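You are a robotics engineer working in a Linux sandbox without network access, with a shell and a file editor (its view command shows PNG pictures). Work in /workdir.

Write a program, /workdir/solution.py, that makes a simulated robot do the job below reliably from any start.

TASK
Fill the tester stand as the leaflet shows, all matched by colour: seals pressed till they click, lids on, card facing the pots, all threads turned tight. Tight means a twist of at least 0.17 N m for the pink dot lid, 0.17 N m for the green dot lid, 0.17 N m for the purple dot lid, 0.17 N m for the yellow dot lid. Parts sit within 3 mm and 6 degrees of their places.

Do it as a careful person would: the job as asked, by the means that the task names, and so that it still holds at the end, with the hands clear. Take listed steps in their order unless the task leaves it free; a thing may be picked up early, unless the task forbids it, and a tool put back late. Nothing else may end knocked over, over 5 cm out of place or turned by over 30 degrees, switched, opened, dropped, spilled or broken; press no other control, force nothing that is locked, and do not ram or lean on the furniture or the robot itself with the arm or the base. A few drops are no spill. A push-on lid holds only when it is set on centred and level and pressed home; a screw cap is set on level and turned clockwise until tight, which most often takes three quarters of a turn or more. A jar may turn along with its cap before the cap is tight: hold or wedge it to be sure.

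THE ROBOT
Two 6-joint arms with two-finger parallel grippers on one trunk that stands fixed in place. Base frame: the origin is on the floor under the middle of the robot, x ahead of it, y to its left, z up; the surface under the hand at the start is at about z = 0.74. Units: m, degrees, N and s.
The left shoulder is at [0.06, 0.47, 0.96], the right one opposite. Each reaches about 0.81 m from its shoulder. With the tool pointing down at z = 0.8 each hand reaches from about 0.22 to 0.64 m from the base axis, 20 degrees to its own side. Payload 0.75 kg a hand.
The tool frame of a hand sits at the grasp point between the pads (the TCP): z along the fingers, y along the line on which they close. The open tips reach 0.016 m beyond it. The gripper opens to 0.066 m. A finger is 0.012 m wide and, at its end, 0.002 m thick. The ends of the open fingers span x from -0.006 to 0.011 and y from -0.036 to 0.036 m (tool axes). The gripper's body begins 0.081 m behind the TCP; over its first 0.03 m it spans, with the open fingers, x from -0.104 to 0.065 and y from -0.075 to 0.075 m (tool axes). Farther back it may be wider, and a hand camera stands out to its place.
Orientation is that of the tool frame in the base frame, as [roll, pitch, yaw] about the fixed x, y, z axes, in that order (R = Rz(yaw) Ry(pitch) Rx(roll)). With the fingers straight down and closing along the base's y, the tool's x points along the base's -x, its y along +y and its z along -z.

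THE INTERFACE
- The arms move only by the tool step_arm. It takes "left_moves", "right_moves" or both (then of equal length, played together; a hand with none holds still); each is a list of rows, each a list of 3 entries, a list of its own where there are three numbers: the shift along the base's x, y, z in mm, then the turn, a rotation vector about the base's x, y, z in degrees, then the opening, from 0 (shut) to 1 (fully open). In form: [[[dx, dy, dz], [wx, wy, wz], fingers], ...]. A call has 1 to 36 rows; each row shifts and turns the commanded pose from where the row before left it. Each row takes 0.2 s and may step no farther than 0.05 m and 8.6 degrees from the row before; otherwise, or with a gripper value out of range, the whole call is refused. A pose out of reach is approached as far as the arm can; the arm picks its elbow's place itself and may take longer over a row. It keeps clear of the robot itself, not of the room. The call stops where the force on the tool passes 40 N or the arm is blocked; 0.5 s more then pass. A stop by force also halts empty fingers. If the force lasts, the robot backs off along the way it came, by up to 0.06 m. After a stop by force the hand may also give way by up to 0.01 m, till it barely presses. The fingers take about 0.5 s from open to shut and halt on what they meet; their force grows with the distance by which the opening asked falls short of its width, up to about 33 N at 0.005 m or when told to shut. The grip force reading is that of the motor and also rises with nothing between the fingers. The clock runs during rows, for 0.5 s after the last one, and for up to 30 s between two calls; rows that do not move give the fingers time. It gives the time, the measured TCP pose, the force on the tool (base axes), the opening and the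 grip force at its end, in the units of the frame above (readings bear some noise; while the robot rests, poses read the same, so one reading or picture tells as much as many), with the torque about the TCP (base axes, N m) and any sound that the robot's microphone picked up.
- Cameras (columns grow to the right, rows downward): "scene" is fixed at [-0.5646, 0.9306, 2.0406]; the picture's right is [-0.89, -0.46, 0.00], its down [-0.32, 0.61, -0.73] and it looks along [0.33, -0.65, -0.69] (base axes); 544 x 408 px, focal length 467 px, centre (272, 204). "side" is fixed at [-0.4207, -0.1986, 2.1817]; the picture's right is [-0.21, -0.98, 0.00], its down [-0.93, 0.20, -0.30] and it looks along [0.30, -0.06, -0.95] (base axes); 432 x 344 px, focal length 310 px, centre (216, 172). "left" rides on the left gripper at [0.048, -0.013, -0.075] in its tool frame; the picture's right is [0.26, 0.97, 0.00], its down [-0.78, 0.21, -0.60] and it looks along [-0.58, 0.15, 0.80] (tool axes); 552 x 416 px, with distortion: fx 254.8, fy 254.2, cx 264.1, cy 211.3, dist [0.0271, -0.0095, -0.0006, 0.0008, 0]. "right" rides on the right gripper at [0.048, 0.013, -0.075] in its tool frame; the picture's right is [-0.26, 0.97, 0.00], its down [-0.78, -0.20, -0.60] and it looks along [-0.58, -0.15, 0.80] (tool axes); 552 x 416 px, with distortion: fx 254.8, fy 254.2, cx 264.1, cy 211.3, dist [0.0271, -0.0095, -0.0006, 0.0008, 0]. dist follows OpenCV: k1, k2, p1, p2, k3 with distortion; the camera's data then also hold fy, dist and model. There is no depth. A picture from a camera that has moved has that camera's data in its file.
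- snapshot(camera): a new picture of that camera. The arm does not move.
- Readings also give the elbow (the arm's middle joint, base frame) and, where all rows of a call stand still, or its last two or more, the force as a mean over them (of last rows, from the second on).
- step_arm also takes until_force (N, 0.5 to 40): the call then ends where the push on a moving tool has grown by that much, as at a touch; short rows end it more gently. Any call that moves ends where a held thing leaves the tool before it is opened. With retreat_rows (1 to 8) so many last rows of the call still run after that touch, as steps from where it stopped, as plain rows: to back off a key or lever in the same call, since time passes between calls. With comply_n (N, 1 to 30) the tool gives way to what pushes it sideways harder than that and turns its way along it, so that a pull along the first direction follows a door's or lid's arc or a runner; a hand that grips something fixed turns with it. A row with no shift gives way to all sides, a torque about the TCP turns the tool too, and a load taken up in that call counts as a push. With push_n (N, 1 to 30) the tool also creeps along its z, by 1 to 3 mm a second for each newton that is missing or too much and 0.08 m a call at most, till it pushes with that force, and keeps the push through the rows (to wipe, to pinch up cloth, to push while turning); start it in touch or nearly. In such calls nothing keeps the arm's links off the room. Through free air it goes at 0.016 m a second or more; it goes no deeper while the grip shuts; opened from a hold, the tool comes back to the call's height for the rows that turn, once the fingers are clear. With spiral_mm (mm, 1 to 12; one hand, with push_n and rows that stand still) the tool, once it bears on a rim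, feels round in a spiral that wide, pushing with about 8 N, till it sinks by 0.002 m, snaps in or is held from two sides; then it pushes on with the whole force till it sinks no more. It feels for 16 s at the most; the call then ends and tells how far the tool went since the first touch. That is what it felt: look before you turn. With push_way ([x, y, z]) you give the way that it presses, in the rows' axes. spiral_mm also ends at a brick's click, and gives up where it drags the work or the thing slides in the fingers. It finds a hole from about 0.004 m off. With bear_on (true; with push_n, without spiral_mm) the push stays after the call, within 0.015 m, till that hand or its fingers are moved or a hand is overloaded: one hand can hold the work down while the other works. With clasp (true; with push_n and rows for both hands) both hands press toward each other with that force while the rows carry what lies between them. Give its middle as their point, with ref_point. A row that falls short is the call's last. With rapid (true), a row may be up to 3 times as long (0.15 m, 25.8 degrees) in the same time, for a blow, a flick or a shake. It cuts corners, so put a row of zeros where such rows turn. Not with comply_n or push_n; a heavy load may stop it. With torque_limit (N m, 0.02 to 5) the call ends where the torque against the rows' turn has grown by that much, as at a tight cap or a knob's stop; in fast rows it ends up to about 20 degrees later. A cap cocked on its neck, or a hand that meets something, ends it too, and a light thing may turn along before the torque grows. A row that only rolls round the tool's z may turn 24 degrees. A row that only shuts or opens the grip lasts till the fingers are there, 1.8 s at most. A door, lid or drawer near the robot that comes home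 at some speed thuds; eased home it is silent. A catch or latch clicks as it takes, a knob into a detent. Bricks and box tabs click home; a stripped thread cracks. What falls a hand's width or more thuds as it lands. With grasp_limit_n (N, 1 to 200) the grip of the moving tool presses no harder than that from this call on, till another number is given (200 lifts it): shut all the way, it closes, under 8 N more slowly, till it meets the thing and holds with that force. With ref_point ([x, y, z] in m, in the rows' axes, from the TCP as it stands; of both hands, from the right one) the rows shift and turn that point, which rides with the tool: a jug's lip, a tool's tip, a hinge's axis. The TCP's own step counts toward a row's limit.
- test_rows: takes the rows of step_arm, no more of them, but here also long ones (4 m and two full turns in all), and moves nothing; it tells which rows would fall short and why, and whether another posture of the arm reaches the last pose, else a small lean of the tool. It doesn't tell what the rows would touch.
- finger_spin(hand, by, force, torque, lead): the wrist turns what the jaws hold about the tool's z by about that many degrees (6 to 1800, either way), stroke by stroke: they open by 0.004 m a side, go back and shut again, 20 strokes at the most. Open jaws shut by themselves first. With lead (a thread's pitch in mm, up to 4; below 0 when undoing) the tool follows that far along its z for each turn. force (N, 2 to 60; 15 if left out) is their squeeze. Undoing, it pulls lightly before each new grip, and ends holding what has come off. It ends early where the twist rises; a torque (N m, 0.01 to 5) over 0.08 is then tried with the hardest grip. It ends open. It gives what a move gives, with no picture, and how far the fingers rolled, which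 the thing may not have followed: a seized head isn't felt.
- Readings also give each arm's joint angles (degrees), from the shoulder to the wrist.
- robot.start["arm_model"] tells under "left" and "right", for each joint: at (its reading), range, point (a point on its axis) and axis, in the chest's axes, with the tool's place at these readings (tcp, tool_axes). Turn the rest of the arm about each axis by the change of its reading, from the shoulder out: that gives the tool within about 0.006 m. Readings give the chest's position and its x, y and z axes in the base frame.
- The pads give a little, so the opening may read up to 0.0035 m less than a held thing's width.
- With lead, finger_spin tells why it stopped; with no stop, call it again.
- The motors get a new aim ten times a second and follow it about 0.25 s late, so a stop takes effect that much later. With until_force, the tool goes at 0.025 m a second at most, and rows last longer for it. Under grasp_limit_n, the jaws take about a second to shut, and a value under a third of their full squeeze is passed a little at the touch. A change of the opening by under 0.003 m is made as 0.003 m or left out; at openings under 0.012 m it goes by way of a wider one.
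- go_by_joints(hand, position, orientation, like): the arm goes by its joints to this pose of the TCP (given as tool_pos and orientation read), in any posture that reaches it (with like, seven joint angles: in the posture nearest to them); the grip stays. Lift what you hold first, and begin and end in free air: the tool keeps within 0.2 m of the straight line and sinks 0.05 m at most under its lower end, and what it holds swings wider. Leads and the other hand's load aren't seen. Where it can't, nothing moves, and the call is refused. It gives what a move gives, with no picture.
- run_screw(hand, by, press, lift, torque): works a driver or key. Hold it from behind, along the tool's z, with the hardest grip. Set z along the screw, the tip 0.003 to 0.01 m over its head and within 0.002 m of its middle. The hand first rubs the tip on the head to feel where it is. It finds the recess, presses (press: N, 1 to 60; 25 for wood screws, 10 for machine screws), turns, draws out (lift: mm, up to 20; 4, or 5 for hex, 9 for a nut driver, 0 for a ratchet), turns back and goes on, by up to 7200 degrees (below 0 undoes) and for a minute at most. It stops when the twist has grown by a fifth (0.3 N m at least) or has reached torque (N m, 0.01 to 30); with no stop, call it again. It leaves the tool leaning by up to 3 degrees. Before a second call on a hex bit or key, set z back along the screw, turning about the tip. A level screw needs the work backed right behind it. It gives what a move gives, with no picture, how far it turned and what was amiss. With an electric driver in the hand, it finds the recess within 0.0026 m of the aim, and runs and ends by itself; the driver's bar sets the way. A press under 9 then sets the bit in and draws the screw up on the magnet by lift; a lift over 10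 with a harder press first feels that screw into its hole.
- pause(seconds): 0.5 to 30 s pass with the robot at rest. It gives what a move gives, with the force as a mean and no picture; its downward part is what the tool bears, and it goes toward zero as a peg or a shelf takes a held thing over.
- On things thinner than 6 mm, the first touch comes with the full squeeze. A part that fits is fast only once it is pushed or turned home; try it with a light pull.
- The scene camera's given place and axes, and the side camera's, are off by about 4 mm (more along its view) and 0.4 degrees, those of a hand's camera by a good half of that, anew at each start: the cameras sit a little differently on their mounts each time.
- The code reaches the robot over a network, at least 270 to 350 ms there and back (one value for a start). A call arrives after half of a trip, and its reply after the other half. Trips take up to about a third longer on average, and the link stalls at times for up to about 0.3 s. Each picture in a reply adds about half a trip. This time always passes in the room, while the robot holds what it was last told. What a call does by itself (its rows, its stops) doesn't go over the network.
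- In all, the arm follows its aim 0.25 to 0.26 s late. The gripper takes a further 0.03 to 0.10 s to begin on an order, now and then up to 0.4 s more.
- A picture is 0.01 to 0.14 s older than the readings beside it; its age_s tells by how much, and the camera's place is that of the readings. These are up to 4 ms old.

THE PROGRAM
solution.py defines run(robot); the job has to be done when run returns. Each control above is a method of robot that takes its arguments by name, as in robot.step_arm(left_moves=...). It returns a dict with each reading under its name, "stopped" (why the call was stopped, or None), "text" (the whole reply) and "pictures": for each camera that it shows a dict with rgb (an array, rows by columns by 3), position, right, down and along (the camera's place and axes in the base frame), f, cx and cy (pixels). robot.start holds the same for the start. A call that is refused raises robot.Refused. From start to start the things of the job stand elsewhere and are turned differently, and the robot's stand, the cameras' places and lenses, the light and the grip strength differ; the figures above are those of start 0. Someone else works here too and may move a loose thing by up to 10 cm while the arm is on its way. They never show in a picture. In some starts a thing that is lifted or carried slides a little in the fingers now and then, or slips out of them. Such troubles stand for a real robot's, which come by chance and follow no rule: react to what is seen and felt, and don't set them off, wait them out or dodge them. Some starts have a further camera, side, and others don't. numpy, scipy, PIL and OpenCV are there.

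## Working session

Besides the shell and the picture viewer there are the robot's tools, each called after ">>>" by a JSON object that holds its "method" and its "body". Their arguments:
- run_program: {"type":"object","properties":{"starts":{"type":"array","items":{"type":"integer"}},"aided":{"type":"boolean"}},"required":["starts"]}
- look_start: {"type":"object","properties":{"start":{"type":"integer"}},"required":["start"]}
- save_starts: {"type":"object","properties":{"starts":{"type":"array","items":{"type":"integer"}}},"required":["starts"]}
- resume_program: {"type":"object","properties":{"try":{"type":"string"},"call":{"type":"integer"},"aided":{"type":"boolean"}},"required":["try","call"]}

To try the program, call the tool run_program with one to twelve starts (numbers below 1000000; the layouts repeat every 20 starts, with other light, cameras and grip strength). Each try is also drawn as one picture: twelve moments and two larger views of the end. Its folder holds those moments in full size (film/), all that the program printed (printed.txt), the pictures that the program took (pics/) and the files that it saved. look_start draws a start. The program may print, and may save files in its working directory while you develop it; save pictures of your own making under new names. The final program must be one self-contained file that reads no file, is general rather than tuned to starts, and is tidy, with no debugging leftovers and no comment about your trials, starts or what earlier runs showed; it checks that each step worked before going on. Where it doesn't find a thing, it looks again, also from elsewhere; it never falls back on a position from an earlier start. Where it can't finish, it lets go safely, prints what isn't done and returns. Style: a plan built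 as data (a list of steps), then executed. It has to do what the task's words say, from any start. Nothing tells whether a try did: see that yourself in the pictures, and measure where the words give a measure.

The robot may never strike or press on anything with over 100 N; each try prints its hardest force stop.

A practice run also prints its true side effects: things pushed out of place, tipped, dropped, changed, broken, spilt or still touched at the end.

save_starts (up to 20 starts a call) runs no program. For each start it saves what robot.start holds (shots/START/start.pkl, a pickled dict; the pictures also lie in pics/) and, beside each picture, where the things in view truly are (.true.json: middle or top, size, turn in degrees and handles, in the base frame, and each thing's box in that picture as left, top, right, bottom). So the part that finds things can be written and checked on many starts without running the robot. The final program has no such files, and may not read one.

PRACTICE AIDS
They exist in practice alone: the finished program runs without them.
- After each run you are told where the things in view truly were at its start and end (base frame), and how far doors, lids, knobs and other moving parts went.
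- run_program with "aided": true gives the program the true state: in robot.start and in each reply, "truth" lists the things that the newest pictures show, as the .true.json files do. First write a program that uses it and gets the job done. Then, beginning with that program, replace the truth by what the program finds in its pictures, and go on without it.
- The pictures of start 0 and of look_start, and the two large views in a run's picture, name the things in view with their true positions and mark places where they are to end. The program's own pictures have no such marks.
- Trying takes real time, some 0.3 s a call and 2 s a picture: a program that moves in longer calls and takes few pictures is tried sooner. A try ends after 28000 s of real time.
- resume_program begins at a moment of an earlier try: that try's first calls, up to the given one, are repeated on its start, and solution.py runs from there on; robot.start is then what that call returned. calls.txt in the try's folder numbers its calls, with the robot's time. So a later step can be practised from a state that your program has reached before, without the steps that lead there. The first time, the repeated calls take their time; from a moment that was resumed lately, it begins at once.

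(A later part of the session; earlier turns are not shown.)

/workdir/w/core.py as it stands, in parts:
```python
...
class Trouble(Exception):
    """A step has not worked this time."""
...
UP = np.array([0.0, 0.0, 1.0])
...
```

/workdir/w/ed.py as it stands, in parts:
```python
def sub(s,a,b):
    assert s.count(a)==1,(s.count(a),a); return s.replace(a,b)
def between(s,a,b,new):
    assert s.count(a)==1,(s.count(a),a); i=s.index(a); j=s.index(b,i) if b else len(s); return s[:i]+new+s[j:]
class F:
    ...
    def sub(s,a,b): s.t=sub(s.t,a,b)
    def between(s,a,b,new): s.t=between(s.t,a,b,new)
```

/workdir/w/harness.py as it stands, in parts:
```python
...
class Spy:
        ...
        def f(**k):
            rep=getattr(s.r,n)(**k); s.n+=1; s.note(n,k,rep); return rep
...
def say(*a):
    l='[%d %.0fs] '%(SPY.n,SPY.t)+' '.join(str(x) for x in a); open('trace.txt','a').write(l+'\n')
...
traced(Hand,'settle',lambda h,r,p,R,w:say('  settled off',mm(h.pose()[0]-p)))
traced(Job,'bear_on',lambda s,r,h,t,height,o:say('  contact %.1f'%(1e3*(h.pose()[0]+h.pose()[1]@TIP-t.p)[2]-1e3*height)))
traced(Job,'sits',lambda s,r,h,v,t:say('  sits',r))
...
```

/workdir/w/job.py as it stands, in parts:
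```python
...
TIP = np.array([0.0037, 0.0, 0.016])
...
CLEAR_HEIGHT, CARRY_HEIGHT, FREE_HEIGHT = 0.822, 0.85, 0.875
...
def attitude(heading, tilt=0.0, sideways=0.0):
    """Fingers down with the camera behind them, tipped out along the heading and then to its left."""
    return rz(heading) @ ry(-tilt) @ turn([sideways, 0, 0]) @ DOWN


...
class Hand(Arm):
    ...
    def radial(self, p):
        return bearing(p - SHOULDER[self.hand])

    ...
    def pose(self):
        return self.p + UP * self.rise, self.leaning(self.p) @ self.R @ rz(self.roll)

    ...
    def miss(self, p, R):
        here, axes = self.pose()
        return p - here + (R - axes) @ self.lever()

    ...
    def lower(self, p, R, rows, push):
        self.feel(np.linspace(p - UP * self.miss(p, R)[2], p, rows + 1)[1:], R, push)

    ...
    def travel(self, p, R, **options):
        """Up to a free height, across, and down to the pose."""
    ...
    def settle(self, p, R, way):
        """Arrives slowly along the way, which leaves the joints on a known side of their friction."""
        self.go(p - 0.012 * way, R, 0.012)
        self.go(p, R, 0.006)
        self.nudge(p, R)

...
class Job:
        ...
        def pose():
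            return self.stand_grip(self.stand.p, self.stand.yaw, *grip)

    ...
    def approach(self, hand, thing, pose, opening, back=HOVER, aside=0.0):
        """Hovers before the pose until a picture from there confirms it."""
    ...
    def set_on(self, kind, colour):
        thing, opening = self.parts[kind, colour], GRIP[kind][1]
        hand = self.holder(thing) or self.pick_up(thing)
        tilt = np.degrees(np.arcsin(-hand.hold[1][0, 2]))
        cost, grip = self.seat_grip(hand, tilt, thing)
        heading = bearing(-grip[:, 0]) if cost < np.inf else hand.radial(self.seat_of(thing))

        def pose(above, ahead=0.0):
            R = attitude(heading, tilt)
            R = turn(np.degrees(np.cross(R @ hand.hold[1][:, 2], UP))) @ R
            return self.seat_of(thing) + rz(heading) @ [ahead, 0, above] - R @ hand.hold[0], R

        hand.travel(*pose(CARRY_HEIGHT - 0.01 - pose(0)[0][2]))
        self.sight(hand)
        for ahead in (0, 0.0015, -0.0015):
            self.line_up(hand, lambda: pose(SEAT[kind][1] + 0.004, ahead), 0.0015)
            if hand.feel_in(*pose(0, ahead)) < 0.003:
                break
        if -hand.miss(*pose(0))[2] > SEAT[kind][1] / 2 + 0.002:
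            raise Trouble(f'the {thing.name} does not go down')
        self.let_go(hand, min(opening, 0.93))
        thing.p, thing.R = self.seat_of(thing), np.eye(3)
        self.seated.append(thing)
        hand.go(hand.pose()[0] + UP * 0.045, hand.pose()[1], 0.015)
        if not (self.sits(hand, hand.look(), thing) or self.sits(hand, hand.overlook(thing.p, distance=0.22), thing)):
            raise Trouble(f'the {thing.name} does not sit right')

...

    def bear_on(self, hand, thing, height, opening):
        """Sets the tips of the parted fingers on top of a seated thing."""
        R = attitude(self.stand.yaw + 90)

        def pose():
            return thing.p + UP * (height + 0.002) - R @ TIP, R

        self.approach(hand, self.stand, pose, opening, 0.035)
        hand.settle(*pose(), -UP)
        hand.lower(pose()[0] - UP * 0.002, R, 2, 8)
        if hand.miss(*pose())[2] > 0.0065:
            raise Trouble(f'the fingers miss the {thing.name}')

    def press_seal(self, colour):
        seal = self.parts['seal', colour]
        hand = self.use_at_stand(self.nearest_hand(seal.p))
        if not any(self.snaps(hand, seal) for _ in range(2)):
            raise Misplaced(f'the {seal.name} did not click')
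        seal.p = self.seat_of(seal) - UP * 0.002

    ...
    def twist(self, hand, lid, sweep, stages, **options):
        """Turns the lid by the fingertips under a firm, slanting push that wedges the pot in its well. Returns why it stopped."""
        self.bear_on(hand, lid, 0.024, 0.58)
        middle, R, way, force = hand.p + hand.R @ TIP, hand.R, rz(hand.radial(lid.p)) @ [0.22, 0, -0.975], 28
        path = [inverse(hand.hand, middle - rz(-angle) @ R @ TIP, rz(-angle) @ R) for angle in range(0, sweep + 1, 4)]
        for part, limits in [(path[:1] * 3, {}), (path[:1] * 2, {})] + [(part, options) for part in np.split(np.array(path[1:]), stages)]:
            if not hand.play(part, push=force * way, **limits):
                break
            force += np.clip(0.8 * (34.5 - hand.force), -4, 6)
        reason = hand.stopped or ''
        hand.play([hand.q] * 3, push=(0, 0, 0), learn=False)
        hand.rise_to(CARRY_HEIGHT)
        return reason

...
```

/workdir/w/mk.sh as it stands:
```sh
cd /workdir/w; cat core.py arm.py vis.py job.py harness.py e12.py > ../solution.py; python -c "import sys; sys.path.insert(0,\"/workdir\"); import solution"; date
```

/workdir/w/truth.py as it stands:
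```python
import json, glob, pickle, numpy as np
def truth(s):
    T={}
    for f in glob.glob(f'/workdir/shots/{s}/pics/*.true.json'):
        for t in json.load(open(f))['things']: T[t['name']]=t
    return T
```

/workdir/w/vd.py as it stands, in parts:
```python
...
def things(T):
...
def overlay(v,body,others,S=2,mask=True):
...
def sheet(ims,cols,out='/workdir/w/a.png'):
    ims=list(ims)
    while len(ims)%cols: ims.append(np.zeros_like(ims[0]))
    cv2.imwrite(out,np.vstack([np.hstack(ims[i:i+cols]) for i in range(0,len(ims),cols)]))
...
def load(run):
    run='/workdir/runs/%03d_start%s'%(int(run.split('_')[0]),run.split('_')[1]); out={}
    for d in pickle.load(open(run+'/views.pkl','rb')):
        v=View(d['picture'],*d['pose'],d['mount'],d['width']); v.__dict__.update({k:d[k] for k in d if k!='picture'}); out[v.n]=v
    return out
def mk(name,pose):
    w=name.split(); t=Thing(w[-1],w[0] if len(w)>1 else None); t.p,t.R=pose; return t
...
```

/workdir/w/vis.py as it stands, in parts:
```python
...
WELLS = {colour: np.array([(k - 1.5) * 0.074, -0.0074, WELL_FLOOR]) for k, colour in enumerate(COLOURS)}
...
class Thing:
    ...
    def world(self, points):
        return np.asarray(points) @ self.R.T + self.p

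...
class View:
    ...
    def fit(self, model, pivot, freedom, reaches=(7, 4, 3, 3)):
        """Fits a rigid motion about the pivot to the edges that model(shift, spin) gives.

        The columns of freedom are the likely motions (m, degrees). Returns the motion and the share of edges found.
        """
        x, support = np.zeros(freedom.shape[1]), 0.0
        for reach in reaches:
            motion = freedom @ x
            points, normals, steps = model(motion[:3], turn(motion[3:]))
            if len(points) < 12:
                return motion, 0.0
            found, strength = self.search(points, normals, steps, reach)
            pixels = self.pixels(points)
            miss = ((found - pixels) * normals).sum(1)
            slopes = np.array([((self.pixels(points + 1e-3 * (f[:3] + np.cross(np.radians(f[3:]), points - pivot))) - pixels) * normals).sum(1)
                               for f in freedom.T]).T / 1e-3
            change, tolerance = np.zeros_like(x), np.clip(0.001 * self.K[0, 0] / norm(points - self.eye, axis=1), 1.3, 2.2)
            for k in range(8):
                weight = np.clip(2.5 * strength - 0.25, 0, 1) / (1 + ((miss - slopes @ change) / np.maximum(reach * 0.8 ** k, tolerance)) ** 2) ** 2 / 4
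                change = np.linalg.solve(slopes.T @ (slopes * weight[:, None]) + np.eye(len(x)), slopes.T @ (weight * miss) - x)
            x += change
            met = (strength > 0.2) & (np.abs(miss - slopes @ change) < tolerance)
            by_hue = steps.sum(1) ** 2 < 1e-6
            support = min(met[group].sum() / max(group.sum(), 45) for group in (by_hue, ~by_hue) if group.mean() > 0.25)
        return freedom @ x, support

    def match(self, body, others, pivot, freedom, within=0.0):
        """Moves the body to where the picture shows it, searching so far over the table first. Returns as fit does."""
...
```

View /workdir/w/a.png

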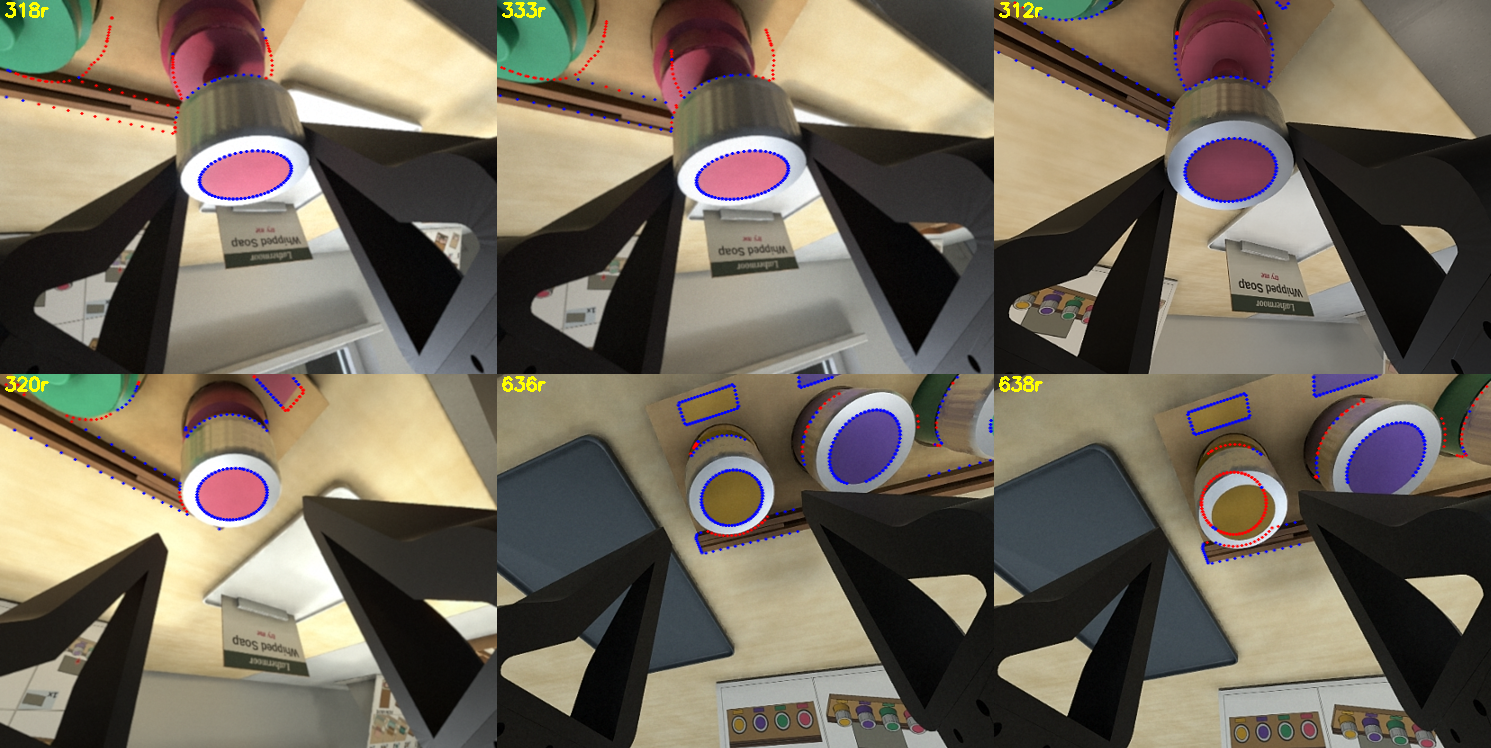

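```bash
cd /workdir/w; cat > _q.py <<'E'
from vd import *
ims=[]
for run,n in (('36_105',318),('36_105',333),('36_105',338),('36_106',312)):
    v=load(run)[n]; name,st,en,body,eye=v.fits[0]; v.eye,v.axes=eye
    T={k:mk(k,p) for k,p in st.items()}; B=[T[k] for k in body]; O=[t for k,t in T.items() if k not in body]
    m,s=v.match(B,O,v.pose[0],np.diag([0.01, 0.01, 0.003, 1.5, 1.5, 4]),0.02)
    tt=things(v.truth)
    print(run,n,s,m,'well err',(B[0].world(WELLS['pink'])-tt['stand'].world(WELLS['pink']))*1e3, B[0].yaw, tt['stand'].yaw)
    ims.append(overlay(v,B,O,2,False)[:500])
sheet(ims,2)
E
python _q.py
```

```text
36_105 318 0.5111111111111111 [-0.0032 -0.     -0.0025 -1.0102  0.1462  3.3988] well err [ 1.3086 -8.6997 -2.3355] -89.46640434512295 -89.99999999999999
36_105 333 0.5111111111111111 [-0.0002  0.0003 -0.0013 -0.0743 -1.0478 -0.2271] well err [ 3.6456 -5.8179 -1.2645] -90.1321675766056 -89.99999999999999
36_105 338 0.5333333333333333 [-0.0013  0.0011 -0.0006 -0.1061 -1.258  -1.3612] well err [ 5.0781 -5.1479 -0.3549] -91.28569366922461 -89.99999999999999
36_106 312 0.6 [-0.0002  0.0015 -0.0021 -1.1216 -0.1748  0.107 ] well err [ 5.8888 -9.0718 -2.0348] -95.76302059830948 -91.0
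```

View /workdir/w/a.png

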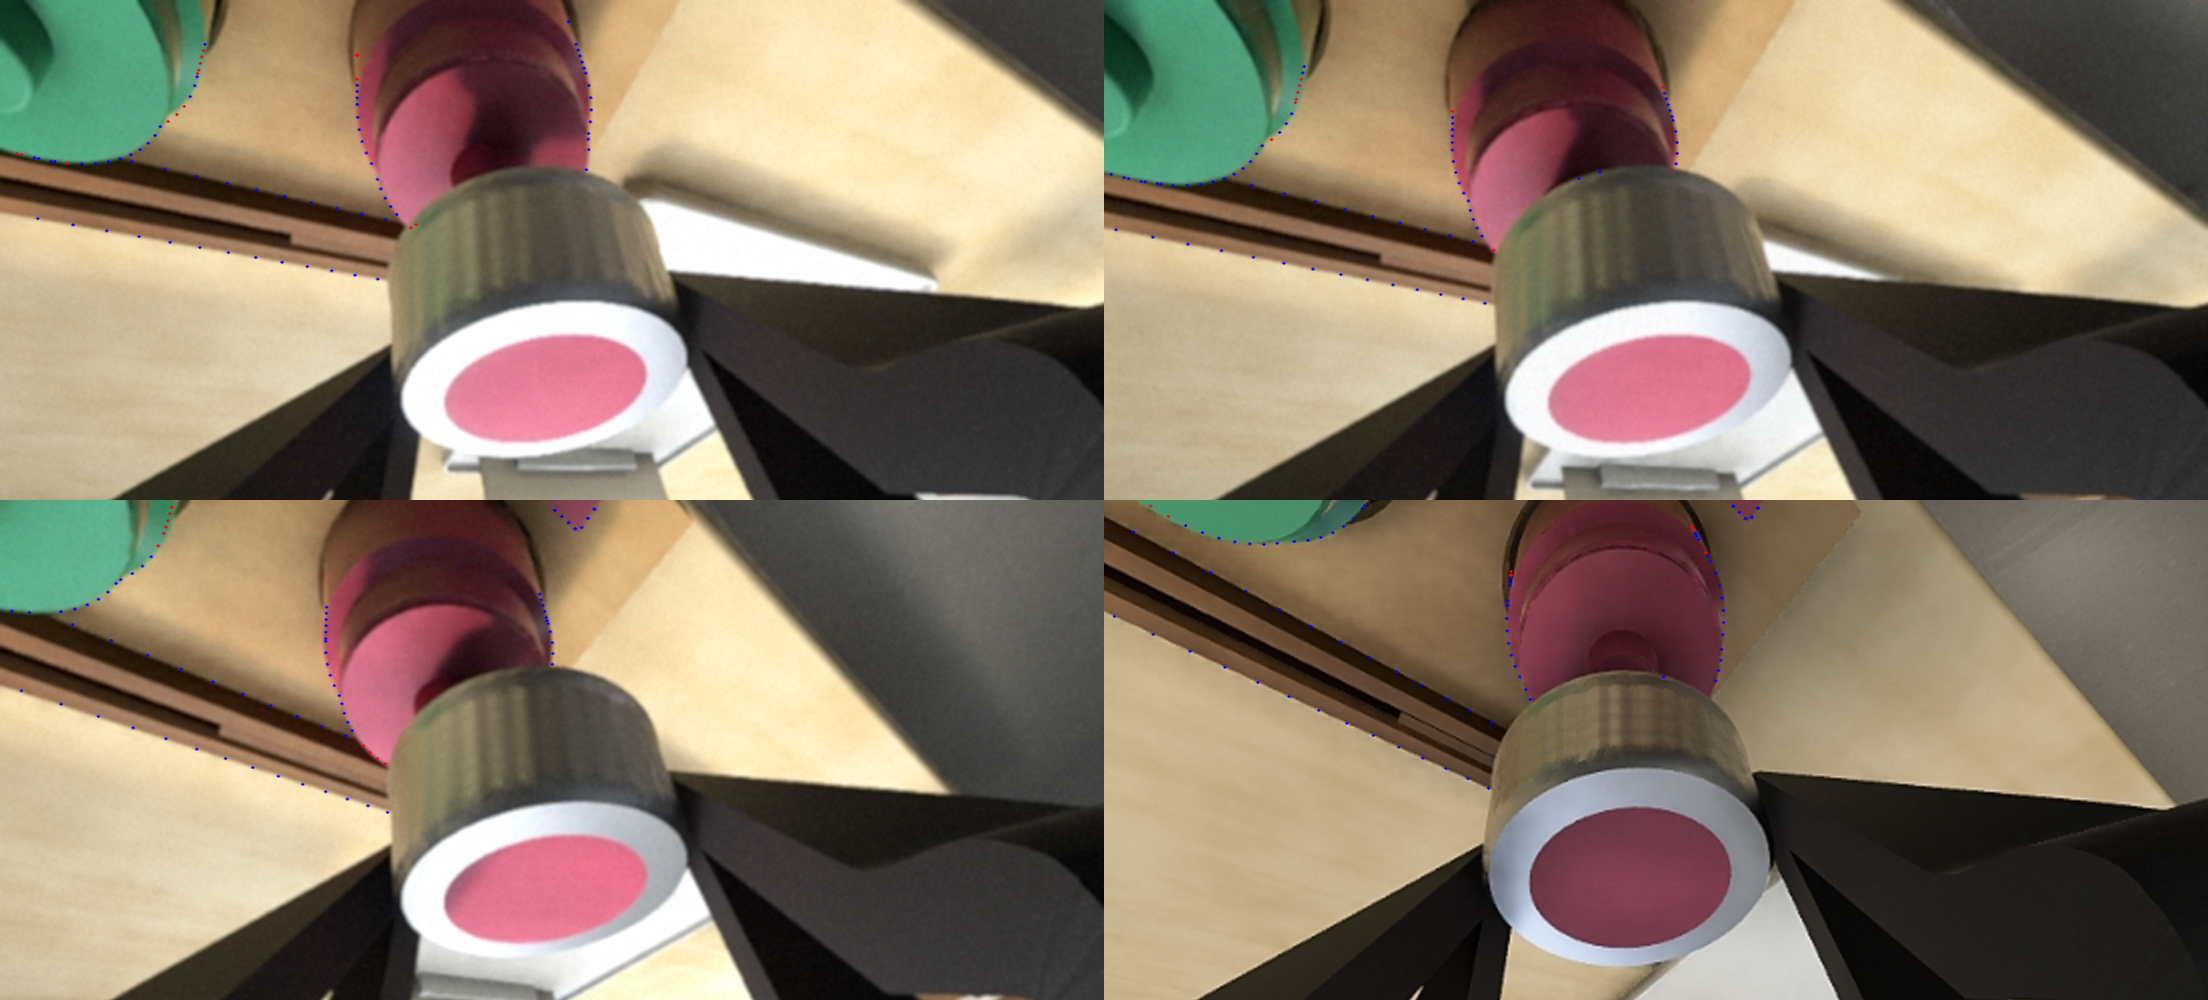

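```bash
cd /workdir/w; cp job.py job_v6.py; cp vis.py vis_v6.py; cat > _e.py <<'E'
from ed import *
with F('vis.py') as f:
    f.sub("max(group.sum(), 45) for group","max(group.sum(), 45 * group.mean()) for group")
with F('job.py') as f:
    f.between("    def bear_on(","    def press_seal(",'''    def bear_on(self, hand, thing, height, opening, turned=0.0):
        """Sets the tips of the parted fingers on top of a seated thing. Across the arm's line, both bear alike."""
        def pose(heading=self.stand.yaw + 90):
            R = attitude(heading)
            return thing.p + UP * (height + 0.002) - R @ TIP, R

        self.approach(hand, self.stand, pose, opening, 0.035)
        p, R = pose(hand.radial(thing.p) + turned)
        hand.settle(p, R, -UP)
        hand.lower(p - UP * 0.002, R, 2, 8)
        if hand.miss(p, R)[2] > 0.0065:
            raise Trouble(f'the fingers miss the {thing.name}')

''')
    f.sub("self.bear_on(hand, lid, 0.024, 0.58)","self.bear_on(hand, lid, 0.024, 0.58, sweep / 2)")
    f.sub("hand.travel(*pose(CARRY_HEIGHT - 0.01 - pose(0)[0][2]))","hand.travel(*pose(CARRY_HEIGHT - 0.01 - pose(0)[0][2], -0.0007 * tilt))")
with F('harness.py') as f:
    f.sub("lambda s,r,h,t,height,o:say('  contact","lambda s,r,h,t,height,*o:say('  contact")
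E
cat ed.py; python _e.py; grep -n "def bear_on" -A16 job.py; sh mk.sh
```

```text
def sub(s,a,b):
    assert s.count(a)==1,(s.count(a),a); return s.replace(a,b)
def between(s,a,b,new):
    assert s.count(a)==1,(s.count(a),a); i=s.index(a); j=s.index(b,i) if b else len(s); return s[:i]+new+s[j:]
class F:
    def __init__(s,n): s.n=n; s.t=open(n).read()
    def __enter__(s): return s
    def __exit__(s,e,*a):
        if e is None: open(s.n,'w').write(s.t)
    def sub(s,a,b): s.t=sub(s.t,a,b)
    def between(s,a,b,new): s.t=between(s.t,a,b,new)
665:    def bear_on(self, hand, thing, height, opening, turned=0.0):
666-        """Sets the tips of the parted fingers on top of a seated thing. Across the arm's line, both bear alike."""
667-        def pose(heading=self.stand.yaw + 90):
668-            R = attitude(heading)
669-            return thing.p + UP * (height + 0.002) - R @ TIP, R
670-
671-        self.approach(hand, self.stand, pose, opening, 0.035)
672-        p, R = pose(hand.radial(thing.p) + turned)
673-        hand.settle(p, R, -UP)
674-        hand.lower(p - UP * 0.002, R, 2, 8)
675-        if hand.miss(p, R)[2] > 0.0065:
676-            raise Trouble(f'the fingers miss the {thing.name}')
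677-
678-    def press_seal(self, colour):
679-        seal = self.parts['seal', colour]
680-        hand = self.use_at_stand(self.nearest_hand(seal.p))
681-        if not any(self.snaps(hand, seal) for _ in range(2)):
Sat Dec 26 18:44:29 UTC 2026
```

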